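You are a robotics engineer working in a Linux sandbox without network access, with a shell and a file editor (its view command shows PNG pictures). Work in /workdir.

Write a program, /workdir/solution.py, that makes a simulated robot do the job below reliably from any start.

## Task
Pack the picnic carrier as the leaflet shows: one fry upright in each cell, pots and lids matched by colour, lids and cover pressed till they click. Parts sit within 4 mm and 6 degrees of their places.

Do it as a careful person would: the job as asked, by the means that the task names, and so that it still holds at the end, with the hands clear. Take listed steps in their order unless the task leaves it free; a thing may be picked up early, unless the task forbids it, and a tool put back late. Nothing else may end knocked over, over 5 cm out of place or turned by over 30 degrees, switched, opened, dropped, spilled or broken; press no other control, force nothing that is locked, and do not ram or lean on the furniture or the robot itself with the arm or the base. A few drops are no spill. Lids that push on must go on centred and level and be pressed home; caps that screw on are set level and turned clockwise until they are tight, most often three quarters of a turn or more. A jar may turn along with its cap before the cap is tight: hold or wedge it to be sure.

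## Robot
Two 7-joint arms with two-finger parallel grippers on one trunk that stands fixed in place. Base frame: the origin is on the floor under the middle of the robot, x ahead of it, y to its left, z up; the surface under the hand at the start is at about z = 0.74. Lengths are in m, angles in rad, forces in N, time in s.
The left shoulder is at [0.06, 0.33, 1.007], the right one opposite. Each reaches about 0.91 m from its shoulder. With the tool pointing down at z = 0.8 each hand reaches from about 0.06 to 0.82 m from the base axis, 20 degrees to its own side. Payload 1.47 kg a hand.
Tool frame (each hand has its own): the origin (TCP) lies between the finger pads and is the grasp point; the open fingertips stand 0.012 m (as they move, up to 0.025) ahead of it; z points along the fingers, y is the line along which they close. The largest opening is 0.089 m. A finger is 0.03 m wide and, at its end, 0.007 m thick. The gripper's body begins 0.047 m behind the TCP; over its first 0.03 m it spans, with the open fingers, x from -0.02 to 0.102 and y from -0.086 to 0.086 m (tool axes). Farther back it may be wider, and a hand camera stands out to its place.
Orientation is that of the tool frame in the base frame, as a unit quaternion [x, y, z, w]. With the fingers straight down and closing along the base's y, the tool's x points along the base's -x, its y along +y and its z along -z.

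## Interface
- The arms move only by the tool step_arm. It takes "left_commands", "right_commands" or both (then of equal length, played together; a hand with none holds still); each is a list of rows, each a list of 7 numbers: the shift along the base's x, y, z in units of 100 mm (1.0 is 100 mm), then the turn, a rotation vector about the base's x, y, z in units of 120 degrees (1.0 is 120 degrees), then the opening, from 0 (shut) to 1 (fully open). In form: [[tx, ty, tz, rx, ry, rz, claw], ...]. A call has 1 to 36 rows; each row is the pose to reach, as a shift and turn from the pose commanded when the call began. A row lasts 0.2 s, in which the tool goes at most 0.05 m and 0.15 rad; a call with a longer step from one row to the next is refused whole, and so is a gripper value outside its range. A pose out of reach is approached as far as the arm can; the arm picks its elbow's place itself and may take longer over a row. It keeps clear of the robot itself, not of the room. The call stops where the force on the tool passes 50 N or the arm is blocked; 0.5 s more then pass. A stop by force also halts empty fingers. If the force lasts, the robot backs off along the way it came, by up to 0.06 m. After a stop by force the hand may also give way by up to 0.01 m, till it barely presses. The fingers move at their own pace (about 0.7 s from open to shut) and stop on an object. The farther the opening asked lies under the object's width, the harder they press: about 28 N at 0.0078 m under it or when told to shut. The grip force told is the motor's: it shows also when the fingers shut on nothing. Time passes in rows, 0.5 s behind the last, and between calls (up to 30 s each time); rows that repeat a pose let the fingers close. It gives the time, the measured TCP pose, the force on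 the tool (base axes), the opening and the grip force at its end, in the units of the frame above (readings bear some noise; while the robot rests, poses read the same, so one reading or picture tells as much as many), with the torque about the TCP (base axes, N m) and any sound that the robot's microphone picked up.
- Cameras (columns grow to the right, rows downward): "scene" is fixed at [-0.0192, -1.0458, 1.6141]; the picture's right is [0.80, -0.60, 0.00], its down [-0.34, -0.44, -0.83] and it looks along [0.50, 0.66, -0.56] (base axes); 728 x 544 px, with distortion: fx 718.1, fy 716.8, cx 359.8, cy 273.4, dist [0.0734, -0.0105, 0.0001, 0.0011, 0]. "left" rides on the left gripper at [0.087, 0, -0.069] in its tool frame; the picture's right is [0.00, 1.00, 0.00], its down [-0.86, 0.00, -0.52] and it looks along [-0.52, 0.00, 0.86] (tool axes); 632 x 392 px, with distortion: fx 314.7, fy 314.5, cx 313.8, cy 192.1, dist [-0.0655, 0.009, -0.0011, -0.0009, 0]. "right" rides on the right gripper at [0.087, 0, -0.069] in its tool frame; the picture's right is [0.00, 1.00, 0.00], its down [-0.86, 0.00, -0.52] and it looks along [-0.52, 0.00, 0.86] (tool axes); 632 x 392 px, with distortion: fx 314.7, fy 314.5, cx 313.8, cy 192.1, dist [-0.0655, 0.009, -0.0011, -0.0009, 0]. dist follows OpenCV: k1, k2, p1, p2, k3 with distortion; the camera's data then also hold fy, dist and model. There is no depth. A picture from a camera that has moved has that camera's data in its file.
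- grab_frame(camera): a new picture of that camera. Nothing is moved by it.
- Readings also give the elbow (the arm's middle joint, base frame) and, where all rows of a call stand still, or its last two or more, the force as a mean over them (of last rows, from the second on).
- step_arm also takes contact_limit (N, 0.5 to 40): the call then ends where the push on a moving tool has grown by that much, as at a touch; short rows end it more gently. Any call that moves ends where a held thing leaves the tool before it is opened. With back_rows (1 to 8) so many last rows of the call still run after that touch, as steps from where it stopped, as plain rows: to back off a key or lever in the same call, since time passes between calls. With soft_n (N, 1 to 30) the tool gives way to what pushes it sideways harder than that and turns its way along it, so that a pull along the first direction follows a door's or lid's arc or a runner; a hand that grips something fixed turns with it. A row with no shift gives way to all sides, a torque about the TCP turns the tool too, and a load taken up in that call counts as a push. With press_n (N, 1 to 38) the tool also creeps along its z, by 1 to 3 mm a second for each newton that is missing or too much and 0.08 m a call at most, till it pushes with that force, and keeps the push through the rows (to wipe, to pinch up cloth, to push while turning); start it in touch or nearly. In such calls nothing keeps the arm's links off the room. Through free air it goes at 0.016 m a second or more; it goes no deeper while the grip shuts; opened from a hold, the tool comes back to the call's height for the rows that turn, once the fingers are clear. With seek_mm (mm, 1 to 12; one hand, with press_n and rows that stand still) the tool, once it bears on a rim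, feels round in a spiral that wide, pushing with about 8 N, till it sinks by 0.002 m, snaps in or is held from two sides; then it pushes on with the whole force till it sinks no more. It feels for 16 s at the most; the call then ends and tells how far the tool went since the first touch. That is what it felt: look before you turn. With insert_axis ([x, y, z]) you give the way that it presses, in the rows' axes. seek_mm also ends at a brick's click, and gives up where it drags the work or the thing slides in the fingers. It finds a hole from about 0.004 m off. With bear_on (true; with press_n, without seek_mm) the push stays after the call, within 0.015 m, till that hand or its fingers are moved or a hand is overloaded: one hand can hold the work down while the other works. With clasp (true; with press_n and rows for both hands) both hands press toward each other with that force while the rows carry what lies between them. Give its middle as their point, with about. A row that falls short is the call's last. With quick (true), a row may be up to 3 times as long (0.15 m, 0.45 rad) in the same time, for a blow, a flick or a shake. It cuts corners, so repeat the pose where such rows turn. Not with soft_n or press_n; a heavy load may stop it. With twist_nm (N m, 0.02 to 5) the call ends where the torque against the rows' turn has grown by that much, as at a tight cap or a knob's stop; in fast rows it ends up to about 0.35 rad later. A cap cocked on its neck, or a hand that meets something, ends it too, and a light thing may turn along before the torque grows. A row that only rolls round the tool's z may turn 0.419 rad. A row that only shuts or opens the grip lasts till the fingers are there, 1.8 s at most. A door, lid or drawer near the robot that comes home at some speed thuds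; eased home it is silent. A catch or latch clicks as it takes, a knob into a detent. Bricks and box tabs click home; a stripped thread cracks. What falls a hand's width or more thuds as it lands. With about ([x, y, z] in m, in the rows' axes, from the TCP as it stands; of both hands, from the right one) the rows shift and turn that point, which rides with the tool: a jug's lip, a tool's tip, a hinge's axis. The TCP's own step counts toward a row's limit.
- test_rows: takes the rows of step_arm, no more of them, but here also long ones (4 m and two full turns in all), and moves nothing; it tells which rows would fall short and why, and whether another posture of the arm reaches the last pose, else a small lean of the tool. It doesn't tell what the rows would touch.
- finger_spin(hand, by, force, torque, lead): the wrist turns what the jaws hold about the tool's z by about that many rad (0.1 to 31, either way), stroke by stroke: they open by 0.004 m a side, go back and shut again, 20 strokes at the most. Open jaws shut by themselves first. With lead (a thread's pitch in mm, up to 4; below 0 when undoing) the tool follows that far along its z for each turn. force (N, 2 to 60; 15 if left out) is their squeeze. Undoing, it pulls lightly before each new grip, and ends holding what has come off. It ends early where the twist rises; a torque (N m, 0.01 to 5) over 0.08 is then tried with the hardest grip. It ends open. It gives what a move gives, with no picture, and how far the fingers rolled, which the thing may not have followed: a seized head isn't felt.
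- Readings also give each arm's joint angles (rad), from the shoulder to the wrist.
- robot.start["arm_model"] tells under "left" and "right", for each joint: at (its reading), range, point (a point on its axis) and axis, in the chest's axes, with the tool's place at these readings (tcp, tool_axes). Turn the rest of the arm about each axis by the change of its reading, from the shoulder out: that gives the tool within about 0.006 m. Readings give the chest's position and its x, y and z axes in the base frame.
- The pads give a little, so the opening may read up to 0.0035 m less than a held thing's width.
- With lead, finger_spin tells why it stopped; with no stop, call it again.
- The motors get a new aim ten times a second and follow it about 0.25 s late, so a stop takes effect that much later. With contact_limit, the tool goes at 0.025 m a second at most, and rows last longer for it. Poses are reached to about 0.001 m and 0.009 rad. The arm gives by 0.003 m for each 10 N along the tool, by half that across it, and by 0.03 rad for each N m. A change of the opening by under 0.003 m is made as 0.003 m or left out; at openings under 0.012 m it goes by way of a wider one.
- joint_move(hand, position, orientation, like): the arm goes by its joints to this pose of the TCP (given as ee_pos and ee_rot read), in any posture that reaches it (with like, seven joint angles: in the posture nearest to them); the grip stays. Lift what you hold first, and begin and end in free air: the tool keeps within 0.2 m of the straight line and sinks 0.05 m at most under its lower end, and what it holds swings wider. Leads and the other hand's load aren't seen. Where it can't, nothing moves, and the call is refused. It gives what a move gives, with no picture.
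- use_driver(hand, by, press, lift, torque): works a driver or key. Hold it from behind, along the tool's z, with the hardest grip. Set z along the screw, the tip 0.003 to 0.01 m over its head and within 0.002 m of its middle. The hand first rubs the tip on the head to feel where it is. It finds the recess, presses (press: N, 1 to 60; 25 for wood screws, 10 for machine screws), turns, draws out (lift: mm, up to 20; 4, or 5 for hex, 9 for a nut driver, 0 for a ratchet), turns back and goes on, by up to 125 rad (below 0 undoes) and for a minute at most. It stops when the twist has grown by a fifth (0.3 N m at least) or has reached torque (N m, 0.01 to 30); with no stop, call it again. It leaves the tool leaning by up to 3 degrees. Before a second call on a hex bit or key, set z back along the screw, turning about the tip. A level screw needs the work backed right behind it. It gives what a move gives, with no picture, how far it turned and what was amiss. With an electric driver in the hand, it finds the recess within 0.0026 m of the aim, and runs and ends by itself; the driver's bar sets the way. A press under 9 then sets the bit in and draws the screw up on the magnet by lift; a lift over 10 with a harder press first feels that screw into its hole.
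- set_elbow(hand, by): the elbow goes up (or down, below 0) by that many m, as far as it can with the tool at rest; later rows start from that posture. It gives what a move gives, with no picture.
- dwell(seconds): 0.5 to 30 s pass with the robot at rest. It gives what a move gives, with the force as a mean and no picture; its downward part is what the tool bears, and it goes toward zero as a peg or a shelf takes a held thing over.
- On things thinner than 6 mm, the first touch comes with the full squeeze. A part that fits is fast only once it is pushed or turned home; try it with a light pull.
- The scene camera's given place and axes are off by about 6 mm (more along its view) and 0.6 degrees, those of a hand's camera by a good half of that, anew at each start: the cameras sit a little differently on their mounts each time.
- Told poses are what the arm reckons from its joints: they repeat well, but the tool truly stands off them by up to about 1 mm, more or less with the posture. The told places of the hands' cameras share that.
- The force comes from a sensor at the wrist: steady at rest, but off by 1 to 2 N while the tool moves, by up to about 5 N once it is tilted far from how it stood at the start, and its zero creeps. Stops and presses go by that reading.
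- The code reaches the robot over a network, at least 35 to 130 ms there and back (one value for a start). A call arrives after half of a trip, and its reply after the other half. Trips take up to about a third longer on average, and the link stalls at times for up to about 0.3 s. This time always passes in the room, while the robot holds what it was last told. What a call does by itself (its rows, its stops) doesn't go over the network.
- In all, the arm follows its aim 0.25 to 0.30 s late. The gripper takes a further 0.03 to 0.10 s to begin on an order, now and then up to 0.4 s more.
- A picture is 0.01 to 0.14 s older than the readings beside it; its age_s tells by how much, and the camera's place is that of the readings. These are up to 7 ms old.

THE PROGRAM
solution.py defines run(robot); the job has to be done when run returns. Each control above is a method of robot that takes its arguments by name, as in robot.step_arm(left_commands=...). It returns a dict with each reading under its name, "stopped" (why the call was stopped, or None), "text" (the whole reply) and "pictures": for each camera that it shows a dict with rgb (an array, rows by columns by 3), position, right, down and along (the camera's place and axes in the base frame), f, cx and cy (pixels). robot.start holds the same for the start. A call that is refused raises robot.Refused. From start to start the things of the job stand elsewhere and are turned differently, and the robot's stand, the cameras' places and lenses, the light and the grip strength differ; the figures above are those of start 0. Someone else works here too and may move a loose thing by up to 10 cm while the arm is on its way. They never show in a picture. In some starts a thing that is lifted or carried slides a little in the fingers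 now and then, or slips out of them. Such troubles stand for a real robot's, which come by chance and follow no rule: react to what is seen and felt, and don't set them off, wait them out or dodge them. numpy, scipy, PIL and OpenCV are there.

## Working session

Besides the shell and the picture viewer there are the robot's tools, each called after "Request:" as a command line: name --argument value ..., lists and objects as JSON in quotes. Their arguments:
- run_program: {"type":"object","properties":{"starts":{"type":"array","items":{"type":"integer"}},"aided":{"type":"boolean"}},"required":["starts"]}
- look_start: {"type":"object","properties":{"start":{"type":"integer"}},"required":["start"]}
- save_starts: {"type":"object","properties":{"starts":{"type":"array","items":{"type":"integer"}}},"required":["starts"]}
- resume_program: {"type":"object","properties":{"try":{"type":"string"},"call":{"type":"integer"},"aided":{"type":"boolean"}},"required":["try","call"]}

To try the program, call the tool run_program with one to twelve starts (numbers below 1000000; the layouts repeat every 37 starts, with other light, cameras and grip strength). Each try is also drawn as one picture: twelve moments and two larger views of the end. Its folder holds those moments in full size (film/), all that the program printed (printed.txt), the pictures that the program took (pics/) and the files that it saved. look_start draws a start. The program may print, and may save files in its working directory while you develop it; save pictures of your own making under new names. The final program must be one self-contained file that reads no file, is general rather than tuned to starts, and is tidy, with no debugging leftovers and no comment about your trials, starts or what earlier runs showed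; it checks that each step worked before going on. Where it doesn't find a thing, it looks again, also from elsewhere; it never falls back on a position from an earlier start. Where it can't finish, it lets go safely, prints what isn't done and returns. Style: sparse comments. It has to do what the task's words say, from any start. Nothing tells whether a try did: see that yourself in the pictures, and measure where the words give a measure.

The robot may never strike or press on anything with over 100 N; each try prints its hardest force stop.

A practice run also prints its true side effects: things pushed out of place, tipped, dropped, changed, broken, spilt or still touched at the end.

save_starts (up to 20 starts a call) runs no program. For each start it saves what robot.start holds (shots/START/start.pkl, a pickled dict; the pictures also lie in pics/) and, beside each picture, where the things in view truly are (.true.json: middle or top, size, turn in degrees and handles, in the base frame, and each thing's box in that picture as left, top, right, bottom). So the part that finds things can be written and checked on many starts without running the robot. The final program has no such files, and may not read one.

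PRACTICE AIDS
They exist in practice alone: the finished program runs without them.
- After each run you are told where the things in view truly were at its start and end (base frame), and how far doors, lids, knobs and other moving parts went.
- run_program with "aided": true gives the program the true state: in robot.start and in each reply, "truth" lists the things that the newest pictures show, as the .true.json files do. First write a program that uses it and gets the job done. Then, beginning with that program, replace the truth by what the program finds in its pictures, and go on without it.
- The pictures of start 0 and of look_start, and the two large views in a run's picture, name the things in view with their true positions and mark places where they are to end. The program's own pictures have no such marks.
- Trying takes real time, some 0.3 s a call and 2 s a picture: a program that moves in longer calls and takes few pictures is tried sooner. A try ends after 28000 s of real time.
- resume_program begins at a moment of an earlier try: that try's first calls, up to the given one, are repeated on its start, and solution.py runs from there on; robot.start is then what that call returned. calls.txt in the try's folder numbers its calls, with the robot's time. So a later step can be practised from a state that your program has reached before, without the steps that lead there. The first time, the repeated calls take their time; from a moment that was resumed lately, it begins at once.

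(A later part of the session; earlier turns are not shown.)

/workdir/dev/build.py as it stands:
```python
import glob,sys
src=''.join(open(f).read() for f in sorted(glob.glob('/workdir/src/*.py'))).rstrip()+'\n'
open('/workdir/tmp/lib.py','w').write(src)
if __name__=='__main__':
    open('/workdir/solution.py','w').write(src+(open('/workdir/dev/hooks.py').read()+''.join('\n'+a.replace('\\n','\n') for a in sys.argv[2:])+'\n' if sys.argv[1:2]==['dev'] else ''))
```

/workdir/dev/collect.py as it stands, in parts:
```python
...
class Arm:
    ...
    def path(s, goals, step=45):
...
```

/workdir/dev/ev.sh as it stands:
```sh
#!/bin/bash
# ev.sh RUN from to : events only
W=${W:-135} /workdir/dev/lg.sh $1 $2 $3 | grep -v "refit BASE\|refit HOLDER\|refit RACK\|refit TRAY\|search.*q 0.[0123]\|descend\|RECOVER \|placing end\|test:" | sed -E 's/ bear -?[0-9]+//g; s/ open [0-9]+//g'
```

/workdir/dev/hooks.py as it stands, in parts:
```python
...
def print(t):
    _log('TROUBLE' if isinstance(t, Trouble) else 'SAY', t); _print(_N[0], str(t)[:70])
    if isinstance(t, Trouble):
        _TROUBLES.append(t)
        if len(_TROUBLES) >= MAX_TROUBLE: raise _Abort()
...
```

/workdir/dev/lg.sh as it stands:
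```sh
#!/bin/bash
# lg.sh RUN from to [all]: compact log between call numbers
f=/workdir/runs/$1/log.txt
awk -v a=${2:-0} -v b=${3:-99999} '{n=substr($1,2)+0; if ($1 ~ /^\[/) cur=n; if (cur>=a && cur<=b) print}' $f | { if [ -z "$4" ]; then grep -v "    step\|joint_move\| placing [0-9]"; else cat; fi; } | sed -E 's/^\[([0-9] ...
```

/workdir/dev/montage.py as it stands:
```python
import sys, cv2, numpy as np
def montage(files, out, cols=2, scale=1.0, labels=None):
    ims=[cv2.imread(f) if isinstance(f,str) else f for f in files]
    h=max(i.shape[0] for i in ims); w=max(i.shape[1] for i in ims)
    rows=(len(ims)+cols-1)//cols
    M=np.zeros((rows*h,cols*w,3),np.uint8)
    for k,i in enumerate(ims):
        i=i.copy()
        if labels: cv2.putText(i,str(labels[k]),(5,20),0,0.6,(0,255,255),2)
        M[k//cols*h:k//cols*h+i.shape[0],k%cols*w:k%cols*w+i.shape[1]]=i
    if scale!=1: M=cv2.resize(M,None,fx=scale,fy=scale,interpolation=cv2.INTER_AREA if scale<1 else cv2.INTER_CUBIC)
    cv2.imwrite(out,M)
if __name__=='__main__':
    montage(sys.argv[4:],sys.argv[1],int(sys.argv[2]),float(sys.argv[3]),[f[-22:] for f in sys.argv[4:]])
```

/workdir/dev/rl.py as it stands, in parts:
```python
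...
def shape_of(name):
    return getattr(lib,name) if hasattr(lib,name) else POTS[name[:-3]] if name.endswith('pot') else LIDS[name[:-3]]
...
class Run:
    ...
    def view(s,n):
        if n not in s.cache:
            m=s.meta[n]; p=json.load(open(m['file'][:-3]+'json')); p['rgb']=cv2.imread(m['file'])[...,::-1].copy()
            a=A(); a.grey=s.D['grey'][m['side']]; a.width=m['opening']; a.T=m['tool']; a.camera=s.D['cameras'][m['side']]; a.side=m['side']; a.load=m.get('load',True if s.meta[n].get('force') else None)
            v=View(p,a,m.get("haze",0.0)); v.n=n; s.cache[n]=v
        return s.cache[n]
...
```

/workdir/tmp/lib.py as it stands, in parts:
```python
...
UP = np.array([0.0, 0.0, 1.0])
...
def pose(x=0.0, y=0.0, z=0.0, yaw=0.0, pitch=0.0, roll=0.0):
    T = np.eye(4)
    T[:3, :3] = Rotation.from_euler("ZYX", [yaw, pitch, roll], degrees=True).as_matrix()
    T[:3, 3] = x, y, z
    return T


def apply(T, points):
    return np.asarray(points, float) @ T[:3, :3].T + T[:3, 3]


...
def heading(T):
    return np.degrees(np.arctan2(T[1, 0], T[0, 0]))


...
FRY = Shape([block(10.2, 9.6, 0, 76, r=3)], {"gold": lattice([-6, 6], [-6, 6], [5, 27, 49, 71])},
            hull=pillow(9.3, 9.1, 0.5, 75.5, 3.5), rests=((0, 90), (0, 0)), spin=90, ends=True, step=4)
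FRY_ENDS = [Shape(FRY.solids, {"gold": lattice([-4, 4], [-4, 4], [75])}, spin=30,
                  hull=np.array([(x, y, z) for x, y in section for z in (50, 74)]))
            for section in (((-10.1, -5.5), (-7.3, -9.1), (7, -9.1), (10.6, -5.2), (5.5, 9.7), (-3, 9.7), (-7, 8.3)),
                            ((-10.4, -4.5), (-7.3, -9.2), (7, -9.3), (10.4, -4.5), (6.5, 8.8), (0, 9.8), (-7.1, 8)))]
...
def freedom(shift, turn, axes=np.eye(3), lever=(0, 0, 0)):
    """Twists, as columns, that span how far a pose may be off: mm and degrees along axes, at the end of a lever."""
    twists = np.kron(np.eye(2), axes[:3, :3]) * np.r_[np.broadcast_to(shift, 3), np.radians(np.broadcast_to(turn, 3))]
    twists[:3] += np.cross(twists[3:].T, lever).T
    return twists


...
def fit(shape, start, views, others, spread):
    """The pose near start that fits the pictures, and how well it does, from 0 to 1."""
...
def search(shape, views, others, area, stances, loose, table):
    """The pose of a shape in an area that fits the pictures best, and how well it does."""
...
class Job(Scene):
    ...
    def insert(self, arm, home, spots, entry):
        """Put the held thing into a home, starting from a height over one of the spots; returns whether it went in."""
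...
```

View /workdir/runs/022_start126/film.png

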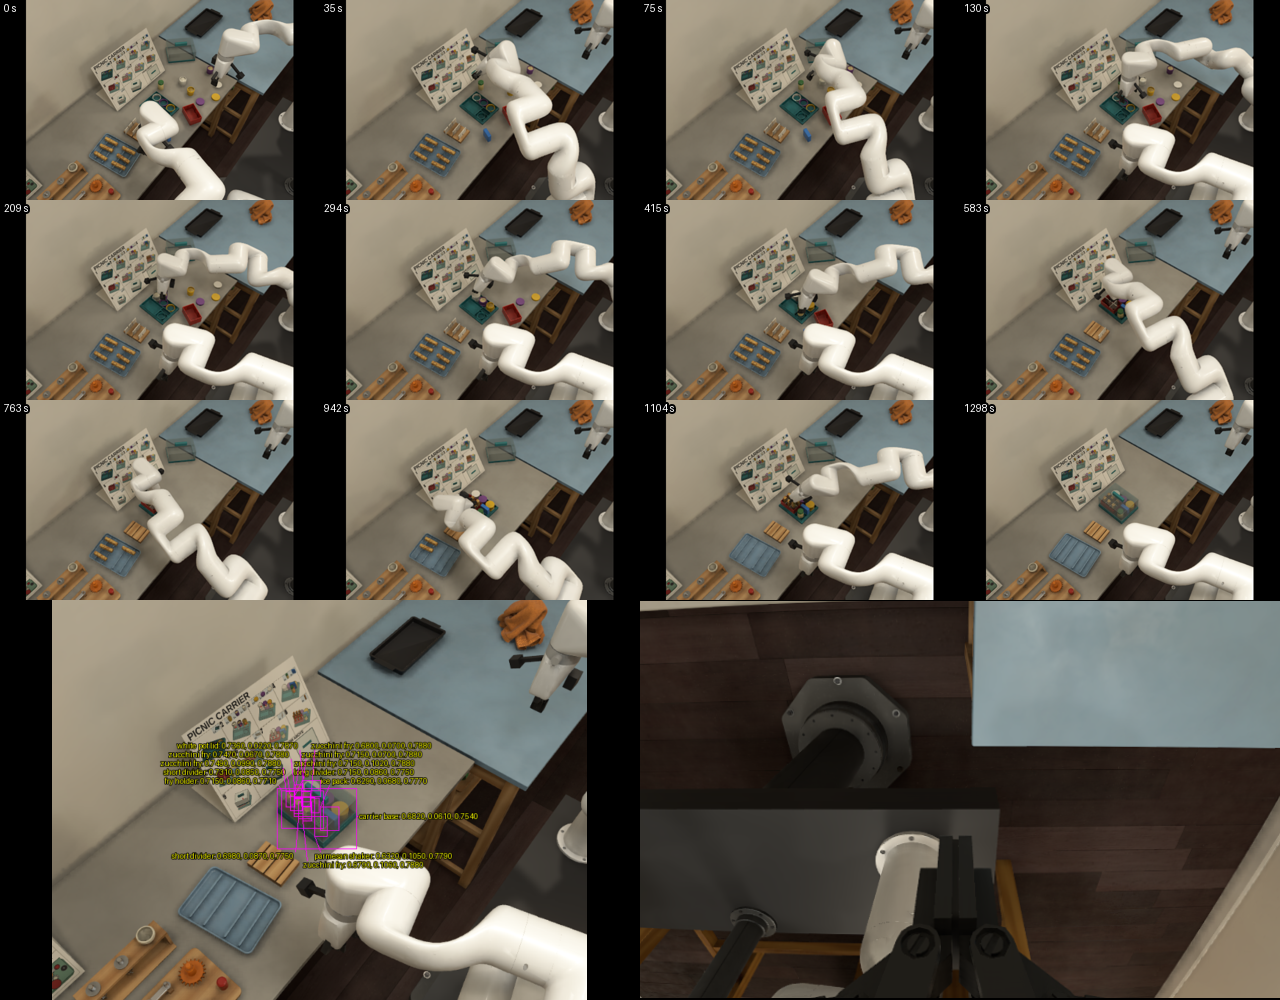

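```bash
cd /workdir; cat > dev/fs.py <<'E'
"""fry placement error by lean and drop (program's estimates)"""
import sys,glob,re,numpy as np
from collections import defaultdict
D=defaultdict(list)
cells=[(x,y) for x in (0,-33,33) for y in (-16.5,16.5)]
for pre in sys.argv[1:]:
  for f in sorted(glob.glob('/workdir/runs/%s*/log.txt'%pre)):
    pl=None; ins=False; pick=None
    for l in open(f):
        m=re.search(r'plan .*pick\[\S+ lean (-?\d+)',l)
        if m: pick=int(m[1])
        m=re.search(r'took w (\S+)',l)
        if m: w=float(m[1])
        m=re.search(r'placing \S+ lean (-?\d+) .* seat (\d) drop (\d+)',l)
        if m: pl=tuple(map(int,m.groups()))
        if 'insert True' in l: ins=True
        m=re.search(r'inspect fry 1.00 local \((\S+) (\S+) \S+ yaw (\S+)',l)
        if m and ins:
            x,y,a=map(float,m.groups()); c=cells[pl[1]]
            D[(round(abs(pl[0])/15)*15,pl[2])].append((np.hypot(x-c[0],y-c[1]),abs((a+45)%90-45),w))
        if 'inspect' in l: ins=False
for k in sorted(D):
    a=np.array(D[k]); print('lean %d drop %d n %d  pos mean %.1f max %.1f  yaw mean %.1f max %.1f  astray %d'%(*k,len(a),a[:,0].mean(),a[:,0].max(),a[:,1].mean(),a[:,1].max(),((a[:,0]>2.9)|(a[:,1]>5)).sum()))
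E
python dev/fs.py 022 017
```

```text
lean 0 drop 0 n 14  pos mean 1.0 max 1.8  yaw mean 1.8 max 7.9  astray 1
lean 0 drop 6 n 1  pos mean 1.8 max 1.8  yaw mean 7.6 max 7.6  astray 1
lean 0 drop 18 n 1  pos mean 1.9 max 1.9  yaw mean 2.5 max 2.5  astray 0
lean 15 drop 0 n 4  pos mean 0.8 max 1.7  yaw mean 3.6 max 4.2  astray 0
lean 15 drop 2 n 2  pos mean 2.2 max 2.8  yaw mean 8.1 max 14.4  astray 1
lean 15 drop 4 n 6  pos mean 1.2 max 2.6  yaw mean 5.7 max 11.8  astray 3
lean 15 drop 6 n 3  pos mean 1.8 max 2.2  yaw mean 3.2 max 4.3  astray 0
lean 15 drop 8 n 1  pos mean 2.5 max 2.5  yaw mean 2.7 max 2.7  astray 0
lean 15 drop 18 n 6  pos mean 3.0 max 4.3  yaw mean 1.9 max 3.7  astray 4
lean 30 drop 0 n 16  pos mean 1.2 max 2.0  yaw mean 2.0 max 3.9  astray 0
lean 30 drop 4 n 2  pos mean 2.9 max 3.9  yaw mean 1.7 max 2.3  astray 1
lean 30 drop 6 n 2  pos mean 1.3 max 1.4  yaw mean 2.6 max 4.3  astray 0
lean 30 drop 8 n 6  pos mean 2.5 max 3.3  yaw mean 1.3 max 2.8  astray 3
lean 30 drop 12 n 1  pos mean 1.5 max 1.5  yaw mean 3.1 max 3.1  astray 0
lean 30 drop 18 n 7  pos mean 2.6 max 5.1  yaw mean 2.4 max 4.3  astray 3
lean 45 drop 0 n 8  pos mean 1.2 max 2.5  yaw mean 1.9 max 4.7  astray 0
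lean 45 drop 4 n 5  pos mean 1.3 max 2.4  yaw mean 0.8 max 1.7  astray 0
lean 45 drop 6 n 8  pos mean 1.8 max 4.6  yaw mean 4.0 max 5.2  astray 2
lean 45 drop 8 n 18  pos mean 2.1 max 3.7  yaw mean 2.4 max 12.8  astray 3
lean 45 drop 12 n 3  pos mean 1.3 max 1.4  yaw mean 3.8 max 4.5  astray 0
lean 45 drop 18 n 5  pos mean 2.9 max 3.5  yaw mean 3.2 max 5.3  astray 5
lean 60 drop 0 n 3  pos mean 1.8 max 2.0  yaw mean 6.4 max 16.1  astray 1
lean 60 drop 2 n 1  pos mean 2.8 max 2.8  yaw mean 0.9 max 0.9  astray 0
lean 60 drop 4 n 3  pos mean 2.5 max 3.9  yaw mean 1.8 max 2.7  astray 1
lean 60 drop 6 n 4  pos mean 1.8 max 3.2  yaw mean 2.8 max 3.9  astray 1
lean 60 drop 8 n 5  pos mean 2.5 max 3.6  yaw mean 4.6 max 13.3  astray 2
lean 60 drop 10 n 2  pos mean 3.4 max 4.0  yaw mean 6.7 max 12.9  astray 1
lean 60 drop 12 n 1  pos mean 1.6 max 1.6  yaw mean 3.3 max 3.3  astray 0
lean 60 drop 18 n 3  pos mean 2.3 max 3.1  yaw mean 1.4 max 1.7  astray 1
```

```bash
cd /workdir; W=150 dev/lg.sh 022_start126 376 440 | head -70
```

```text
376 took w 20.0 q [-0.1 0.5 -0.1 2.6 -0.2 -0.7 0.1]
381 grip FRY q 0.58 d [0.5 -0.4 0.5] r [0.4 0 -0.4] 
381 refit BASE q 0.79 d [-0.1 -1.3 0.1] 
381 refit HOLDER q 0.86 d [0 0 0] 
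382 descend short 0.5
384 grip FRY q 0.63 d [0.5 -0.4 0.5] r [0.4 0 -0.4] 
384 refit BASE q 0.72 d [0.5 0.5 0.1] 
384 refit HOLDER q 0.83 d [0 0 0] 
385 descend short -0.3
386 insert True
391 refit BASE q 0.76 d [-0.4 0.7 0.1] 
391 refit HOLDER q 0.91 d [0 0.1 0] 
391 placing end q 0.60
391 placing end q 0.56
391 placing end q 0.59
391 placing end q 0.64
391 placing end q 0.63
391 placing end q 0.58
391 placing end q 0.65
391 placing end q 0.60
391 placing end q 0.64
391 placing end q 0.63
391 inspect fry 1.00 local (-0.4 19.6 4.0 yaw 77.2 tilt 0.0) 
391 PACKED fry True
391 plan left cost 3.4 w 19 pick[1.0 lean 15 bear -84 slack 21 open 34] place[0.4 lean 15 bear -71 slack 37 open 28 seat 1 drop 0]
399 refit BASE q 0.73 d [0.2 -0.2 0.1] 
399 refit HOLDER q 0.91 d [0.2 0.1 0] 
399 placing end q 0.55
399 placing end q 0.61
399 placing end q 0.55
399 placing end q 0.57
399 placing end q 0.57
399 placing end q 0.60
399 placing end q 0.58
399 placing end q 0.57
399 placing end q 0.56
399 placing end q 0.62
399 placing end q 0.60
399 placing end q 0.60
399 placing end q 0.60
399 placing end q 0.62
399 plan left cost 2.8 w 19 pick[0.4 lean 15 bear -54 slack 53 open 34] place[0.4 lean 15 bear -71 slack 36 open 28 seat 1 drop 0]
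402 descend short -0.0
403 took w 19.6 q [0 0.9 0.5 1.2 -0.2 0.9 -0.9]
408 grip FRY q 0.52 d [0.4 -0.8 -1.6] r [1.8 0 0.5] 
408 refit BASE q 0.76 d [-0.7 -0.2 0] r [0 0 0.4] 
408 refit HOLDER q 0.89 d [-0.4 -0.2 0] 
409 descend short -0.5
411 grip FRY q 0.54 d [0.7 -0.9 -3] r [2.1 0 0.6] 
411 refit BASE q 0.77 d [0.3 0 0] 
411 refit HOLDER q 0.91 d [-0.3 -0.2 0] 
412 descend short 1.8
413 insert True
413 PACK fry (712.7 68.5 825.2 yaw -92.6 tilt 180.0)
417 refit BASE q 0.74 d [0.7 0.3 0.1] r [0 0 -0.5] 
417 refit HOLDER q 0.91 d [0.5 0 0] 
417 placing end q 0.58
417 placing end q 0.56
417 placing end q 0.60
417 placing end q 0.61
417 placing end q 0.60
417 placing end q 0.58
417 placing end q 0.62
417 placing end q 0.59
417 placing end q 0.61
417 inspect fry 1.00 local (0.3 14.8 4.0 yaw 169.7 tilt 0.0) 
417 PACKED fry True
417 plan left cost 3.2 w 19 pick[0.7 lean 15 bear -81 slack 25 open 34] place[0.4 lean 15 bear -71 slack 36 open 28 seat 1 drop 0]
420 refit BASE q 0.76 d [-0.1 0 0.1] 
420 refit HOLDER q 0.91 d [0.1 0 0] 
```

```bash
cd /workdir; for r in runs/022* runs/021* runs/017*; do echo -n "${r:5}: "; awk '/PACK /{f=($4=="fry")} f&&/took w/{printf "%s ", $5}' $r/log.txt; echo; done
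```

```text
022_start113: 19.9 19.9 19.9 19.9 19.9 19.9 19.9 18.8 18.5 19.9 
022_start117: 20.0 20.0 20.0 20.0 18.0 20.0 20.0 19.5 
022_start120: 19.9 19.9 19.9 19.9 19.9 19.9 
022_start121: 20.0 20.0 20.0 20.0 20.0 18.5 20.0 20.0 20.0 20.0 
022_start122: 20.0 20.0 20.0 20.0 18.9 20.0 20.0 20.0 18.5 
022_start125: 19.6 19.9 19.9 19.9 19.9 19.9 
022_start126: 20.0 20.0 19.6 20.0 20.0 18.5 20.0 20.0 20.0 20.0 19.6 
022_start128: 
022_start130: 20.0 17.3 20.0 20.0 20.0 20.0 20.0 20.0 
022_start131: 20.0 17.3 18.4 20.0 20.0 20.0 20.0 
021_start1: 18.2 19.8 19.8 19.8 19.8 19.8 19.8 19.8 19.2 19.5 19.5 19.8 18.2 
021_start16: 20.1 20.1 20.1 20.1 20.1 20.4 20.7 20.1 20.1 20.7 20.1 20.1 19.5 
021_start26: 20.0 20.0 20.0 20.0 20.0 20.0 19.5 20.0 20.0 20.0 20.0 
021_start3: 20.0 18.3 20.0 20.0 20.0 20.0 20.0 20.0 20.0 20.0 20.0 18.1 20.0 20.0 20.0 18.3 
021_start34: 19.5 19.8 19.8 19.8 19.8 19.8 19.8 19.8 19.8 19.8 19.8 19.8 19.2 19.8 18.2 18.2 18.2 18.2 18.2 18.2 18.2 18.2 18.2 18.2 19.2 19.5 19.8 18.2 18.2 18.2 18.2 18.2 18.2 18.2 18.2 18.2 18.2 18.2 19.8 19.5 19.8 20.5 
021_start8: 20.0 20.0 20.0 20.0 20.0 20.0 19.6 20.0 21.6 18.4 20.0 20.4 18.0 16.4 20.0 20.4 20.0 18.4 
017_start0: 19.5 19.9 19.5 19.5 19.9 
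017_start12: 17.9 19.9 19.9 19.5 19.5 19.9 19.9 19.9 18.3 18.3 18.3 18.3 
017_start13: 19.2 16.4 19.6 17.8 17.8 18.5 18.5 18.5 19.6 18.5 17.8 
017_start22: 18.4 18.8 19.2 20.0 18.0 18.8 20.4 17.6 18.0 20.0 20.0 19.6 20.0 
017_start36: 19.2 17.1 18.3 18.9 18.0 20.1 18.0 18.3 18.3 20.1 20.1 18.9 18.3 20.1 
017_start5: 19.5 17.5 20.1 20.1 17.5 20.1 20.1 18.8 20.1 19.1 
017_start7: 19.5 20.1 20.1 19.5 19.1 20.1 20.1 20.1 20.1 18.5 20.1 20.1 
017_start8: 20.0 19.6 
```

```bash
cd /workdir; dev/ev.sh 022_start128 335 385 | head -40; python dev/rl.py 022_start128 2 632 351 365:a 368 371:a
```

```text
336 grip HOLDER q 0.92 d [0.5 0 0.2] 
338 insert True
342 inspect holder 1.00 local (-30.3 -27.2 6.0 yaw 0.4 tilt 0.0) 
342 PACKED holder True
342 DRAWN base (620.5 53.9 740.6 yaw -178.0 tilt 0.0)
342 PACK long divider (711.9 216.1 746.6 yaw -105.8 tilt 0.0)
342 plan left cost 1.7 w 3 pick[0.2 lean 0 slack 61] place[0.0 lean -0 slack 80 seat 0 drop 0]
349 refit LONG q 0.73 d [0.9 -0.2 0] r [0.1 0.3 -0.1] 
349 plan left cost 1.7 w 3 pick[0.0 lean 0 slack 61] place[0.2 lean -0 slack 80 seat 0 drop 0]
353 took w 2.9 q [0.3 0.9 -0.3 1.3 0.2 1 1.3]
356 TROUBLE the long divider left the fingers
367 search LONG 3 1 q 0.42 (654.1 128.1 752.5 yaw -149.6 tilt 82.9)
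367 search LONG 3 1 q 0.82 (682.7 146.4 761.0 yaw -145.0 tilt 90.4)
367 RECOVERED (682.7 146.4 761.0 yaw -145.0 tilt 90.4)
367 DRAG long divider (682.7 146.4 761.0 yaw -145.0 tilt 90.4)
371 TROUBLE no grip on the long divider
382 search LONG 3 1 q 0.68 (887.5 123.8 750.0 yaw -83.5 tilt 92.5)
382 search LONG 3 1 q 0.63 (751.5 172.6 763.7 yaw -142.2 tilt 89.4)
382 search LONG 3 1 q 0.49 (752.6 175.6 777.1 yaw -142.1 tilt 105.3)
382 RECOVERED (887.5 123.8 750.0 yaw -83.5 tilt 92.5)
382 DRAG long divider (887.5 123.8 750.0 yaw -83.5 tilt 92.5)
382 TROUBLE the long divider cannot be reached
```

View /workdir/tmp/o.png

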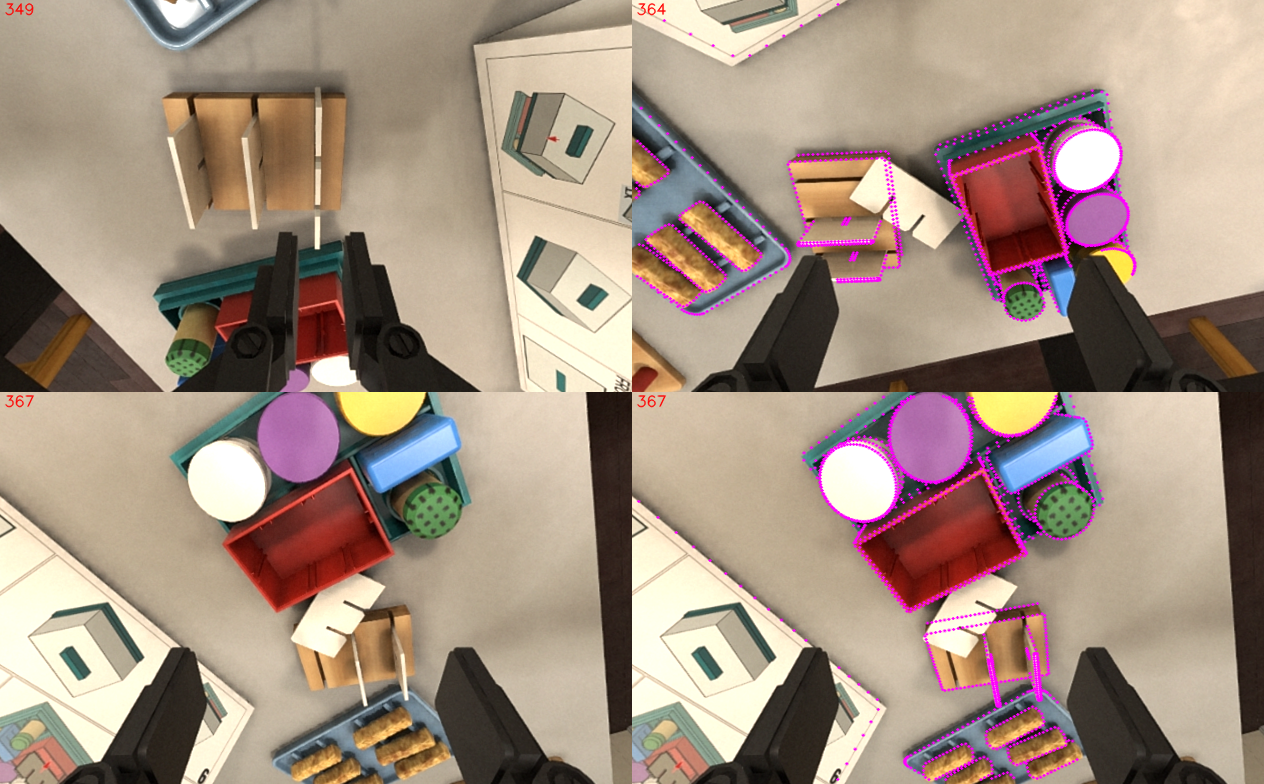

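```bash
cd /workdir; cat dev/pp.py; for r in 1 16 26 34 8 3; do echo "== $r"; grep -n "INJECT.*divider" runs/021_start$r/log.txt | cut -c1-60; done; python dev/pp.py 021_start1:977:divider 021_start16:799:divider 021_start26:410:divider 021_start34:586:divider
```

```text
# pp.py RUN:n[:what] ... -> the circle of three views ending at n, cropped round the true place of `what`
import sys; sys.path.insert(0,'/workdir/dev')
from rl import *
rows=[]
for a in sys.argv[1:]:
    r,n,*w=a.split(':'); R=Run(r); ns=sorted(R.meta); k=ns.index(min(ns,key=lambda m:abs(m-int(n))))
    rows.append(np.hstack([draw(R.view(m),size=420) for m in ns[k-2:k+1]]))
    if w: print(a,[(t['centre'],t['yaw'],t.get('tilt')) for m in ns[k-2:k+1] for t in R.meta[m]['truth'] if w[0] in t['name'] and 'centre' in t][-3:])
cv2.imwrite('/workdir/tmp/o.png',np.vstack(rows))
== 1
1325:[888 1523s] INJECT long divider row 3
1429:[964 1636s] INJECT short divider row 4
== 16
1262:[786 1305s] INJECT long divider row 7
1391:[897 1465s] INJECT short divider row 14
== 26
536:[397 778s] INJECT short divider row 2
== 34
777:[573 1033s] INJECT short divider row 3
== 8
562:[428 828s] INJECT short divider row 7
== 3
520:[385 745s] INJECT short divider row 6
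021_start1:977:divider [([0.513, -0.019, 0.775], -96.0, 0), ([0.511, -0.036, 0.775], 173.0, 0), ([0.488, 0.081, 0.783], -69.0, 0)]
021_start16:799:divider [([0.6, 0.196, 0.773], -94.0, 90), ([0.656, 0.279, 0.771], -85.0, 0), ([0.616, 0.276, 0.771], -85.0, 0)]
021_start26:410:divider [([0.56, 0.069, 0.775], -99.0, 0), ([0.657, 0.212, 0.783], -94.0, 0), ([0.625, 0.224, 0.771], -100.0, 0)]
021_start34:586:divider [([0.573, 0.069, 0.775], -16.0, 0), ([0.668, 0.25, 0.771], -75.0, 0), ([0.624, 0.259, 0.771], -75.0, 0)]
```

View /workdir/tmp/o.png

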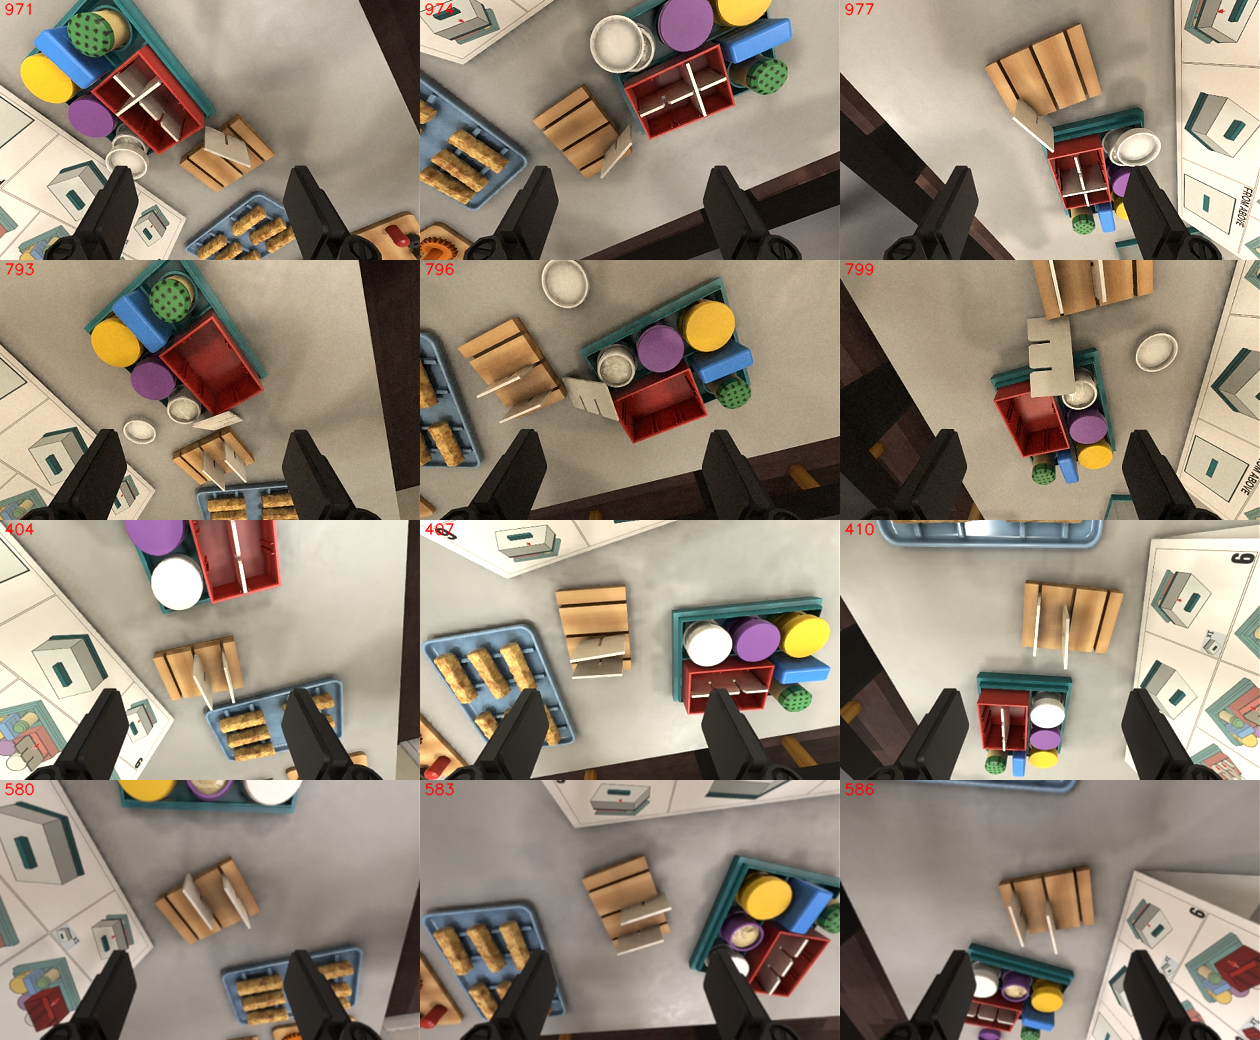

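```bash
cd /workdir; cp -r src tmp/src_022; cat dev/sub.py dev/state.py; cat > tmp/s1.py <<'E'
import sys; sys.path.insert(0,'/workdir/dev')
from rl import *
import re
# first inspections: q near the prior (x along closing) against the rest
for r in sys.argv[1:]:
    R=Run(r); pl=None; ins=False; out=[]
    for l in open(R.folder+'/log.txt'):
        m=re.search(r'took w (\S+)',l)
        if m: w=float(m[1])
        m=re.search(r'placing \S+ lean (-?\d+) .* seat (\d) drop (\d+)',l)
        if m: pl=tuple(map(int,m.groups()))
        if 'insert True' in l: ins=True
        m=re.search(r'^\[(\d+).*inspect fry 1.00 local \((\S+) (\S+) \S+ yaw (\S+)',l)
        if m and ins:
            n=int(m[1]); v=R.view(n); th=R.meta[n]['things']; H=next(T for a,b,T in th if a=='holder')
            cell=apply(H,[[(x,y,42) for x in (0,-33,33) for y in (-16.5,16.5)][pl[1]]])[0]
            F=min((T for a,b,T in th if a=='fry' and T is not None),key=lambda T:norm(apply(T,FRY.centre)-cell))
            others=[(shape_of(b),T) for a,b,T in th if T is not None and T is not F]
            foot=pose(*apply(F,FRY.centre)-38*UP,heading(F)+90*(w>19.1))
            res=[]
            for end in FRY_ENDS:
                for tw in end.twins:
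                    T,q=fit(end,foot@tw,[v],others,freedom((6,6,0),(0,0,14))); T,q=fit(end,T,[v],others,freedom((6,6,0),(0,0,14)))
                    res.append((q,(heading(inv(foot)@T)+90)%180-90))
            a=max(x for x in res if abs(x[1])<20); b=max(x for x in res if abs(x[1])>=20)
            out.append('%d w%.1f: %.2f@%.0f / %.2f@%.0f'%(n,w,*a,*b))
        if 'inspect' in l: ins=False
    print(r[4:],' | '.join(out))
E
python tmp/s1.py 022_start126 022_start121 022_start113 022_start131 022_start117
```

```text
def sub(p,*pairs):
    p=p if '/' in p else __import__('glob').glob('/workdir/src/'+p+'*')[0]
    s=open(p).read()
    for a,b in zip(pairs[::2],pairs[1::2]):
        assert s.count(a)==1,(p,a,s.count(a))
        s=s.replace(a,b)
    open(p,'w').write(s)
class _Fake:
    def __init__(s, robot): s.r = robot
def _restore(job, S):
    for a in job.arms: a.camera, a.grey, a.floor = S['cameras'][a.side], S['grey'][a.side], S['floors'][a.side]
    m = S['meta']; arm = next(a for a in job.arms if a.side == m['side']); job.active = arm; job.floor = arm.floor
    job.bare, job.clutter = (np.unpackbits(S[k])[:CELLS[0] * CELLS[1]].reshape(CELLS) > 0 for k in ('bare', 'clutter'))
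    arm.wish = m['opening'] if not m['load'] else 0
    for t, (_, _, T) in zip(job.things, m['things']):
        if T is None: t.last = job.base.centre; continue
        t.put(T)
        seat = next((k for k, s in enumerate(t.seats) if t.home.T is not None and norm(apply(t.home.T @ s, t.shape.centre) - t.centre) < 9), None)
        if m['load'] == t.name and arm.load is None and norm(t.centre - m['tool'][:3, 3]) < 100: t.carrier, t.local, arm.load, arm.hold = arm, inv(m['tool']) @ T, t, m['opening']; arm.grasp = t.local
        elif seat is not None: t.put(T, t.home, seat)
        elif t.shape is FRY and norm(t.centre - job.tray.centre) < 115: t.put(T, job.tray)
        elif t.shape in (LONG, SHORT) and norm(t.centre - job.rack.centre) < 60: t.put(T, job.rack)
start126 368 w20.0: 0.71@-0 / 0.65@76 | 391 w20.0: 0.64@-2 / 0.65@-73 | 417 w19.6: 0.61@-10 / 0.61@-87 | 438 w20.0: 0.61@-4 / 0.63@-78 | 458 w20.0: 0.70@3 / 0.60@79 | 481 w18.5: 0.65@-0 / 0.66@75 | 502 w20.0: 0.70@0 / 0.59@-74 | 526 w20.0: 0.63@2 / 0.54@79 | 550 w20.0: 0.66@-1 / 0.61@75 | 582 w20.0: 0.75@0 / 0.62@78 | 630 w19.6: 0.58@14 / 0.65@89
start121 385 w20.0: 0.71@0 / 0.61@77 | 408 w20.0: 0.61@2 / 0.59@-69 | 430 w20.0: 0.63@1 / 0.62@76 | 451 w20.0: 0.68@-1 / 0.59@-73 | 506 w18.5: 0.55@-19 / 0.69@87 | 529 w20.0: 0.63@-2 / 0.59@74 | 551 w20.0: 0.66@11 / 0.58@85 | 574 w20.0: 0.67@2 / 0.58@79 | 618 w20.0: 0.68@0 / 0.59@70
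start113 372 w19.9: 0.64@0 / 0.59@78 | 390 w19.9: 0.71@0 / 0.59@-40 | 424 w19.9: 0.68@8 / 0.63@82 | 443 w19.9: 0.69@-0 / 0.60@74 | 464 w19.9: 0.67@6 / 0.58@79 | 487 w19.9: 0.64@3 / 0.59@30 | 515 w18.8: 0.64@-14 / 0.67@89 | 590 w19.9: 0.65@3 / 0.63@-69
start131 352 w20.0: 0.63@-1 / 0.61@76 | 375 w17.3: 0.60@19 / 0.63@-88 | 396 w18.4: 0.64@-1 / 0.61@76 | 416 w20.0: 0.70@2 / 0.56@76 | 439 w20.0: 0.70@1 / 0.58@75 | 461 w20.0: 0.65@-0 / 0.58@73 | 480 w20.0: 0.68@-1 / 0.60@-72
start117 354 w20.0: 0.64@2 / 0.66@75 | 376 w20.0: 0.75@2 / 0.64@76 | 396 w20.0: 0.73@0 / 0.61@77 | 423 w20.0: 0.72@2 / 0.59@79 | 445 w18.0: 0.71@1 / 0.56@78 | 468 w20.0: 0.68@2 / 0.57@78 | 495 w20.0: 0.68@-2 / 0.55@29 | 520 w19.5: 0.70@-0 / 0.62@75
```

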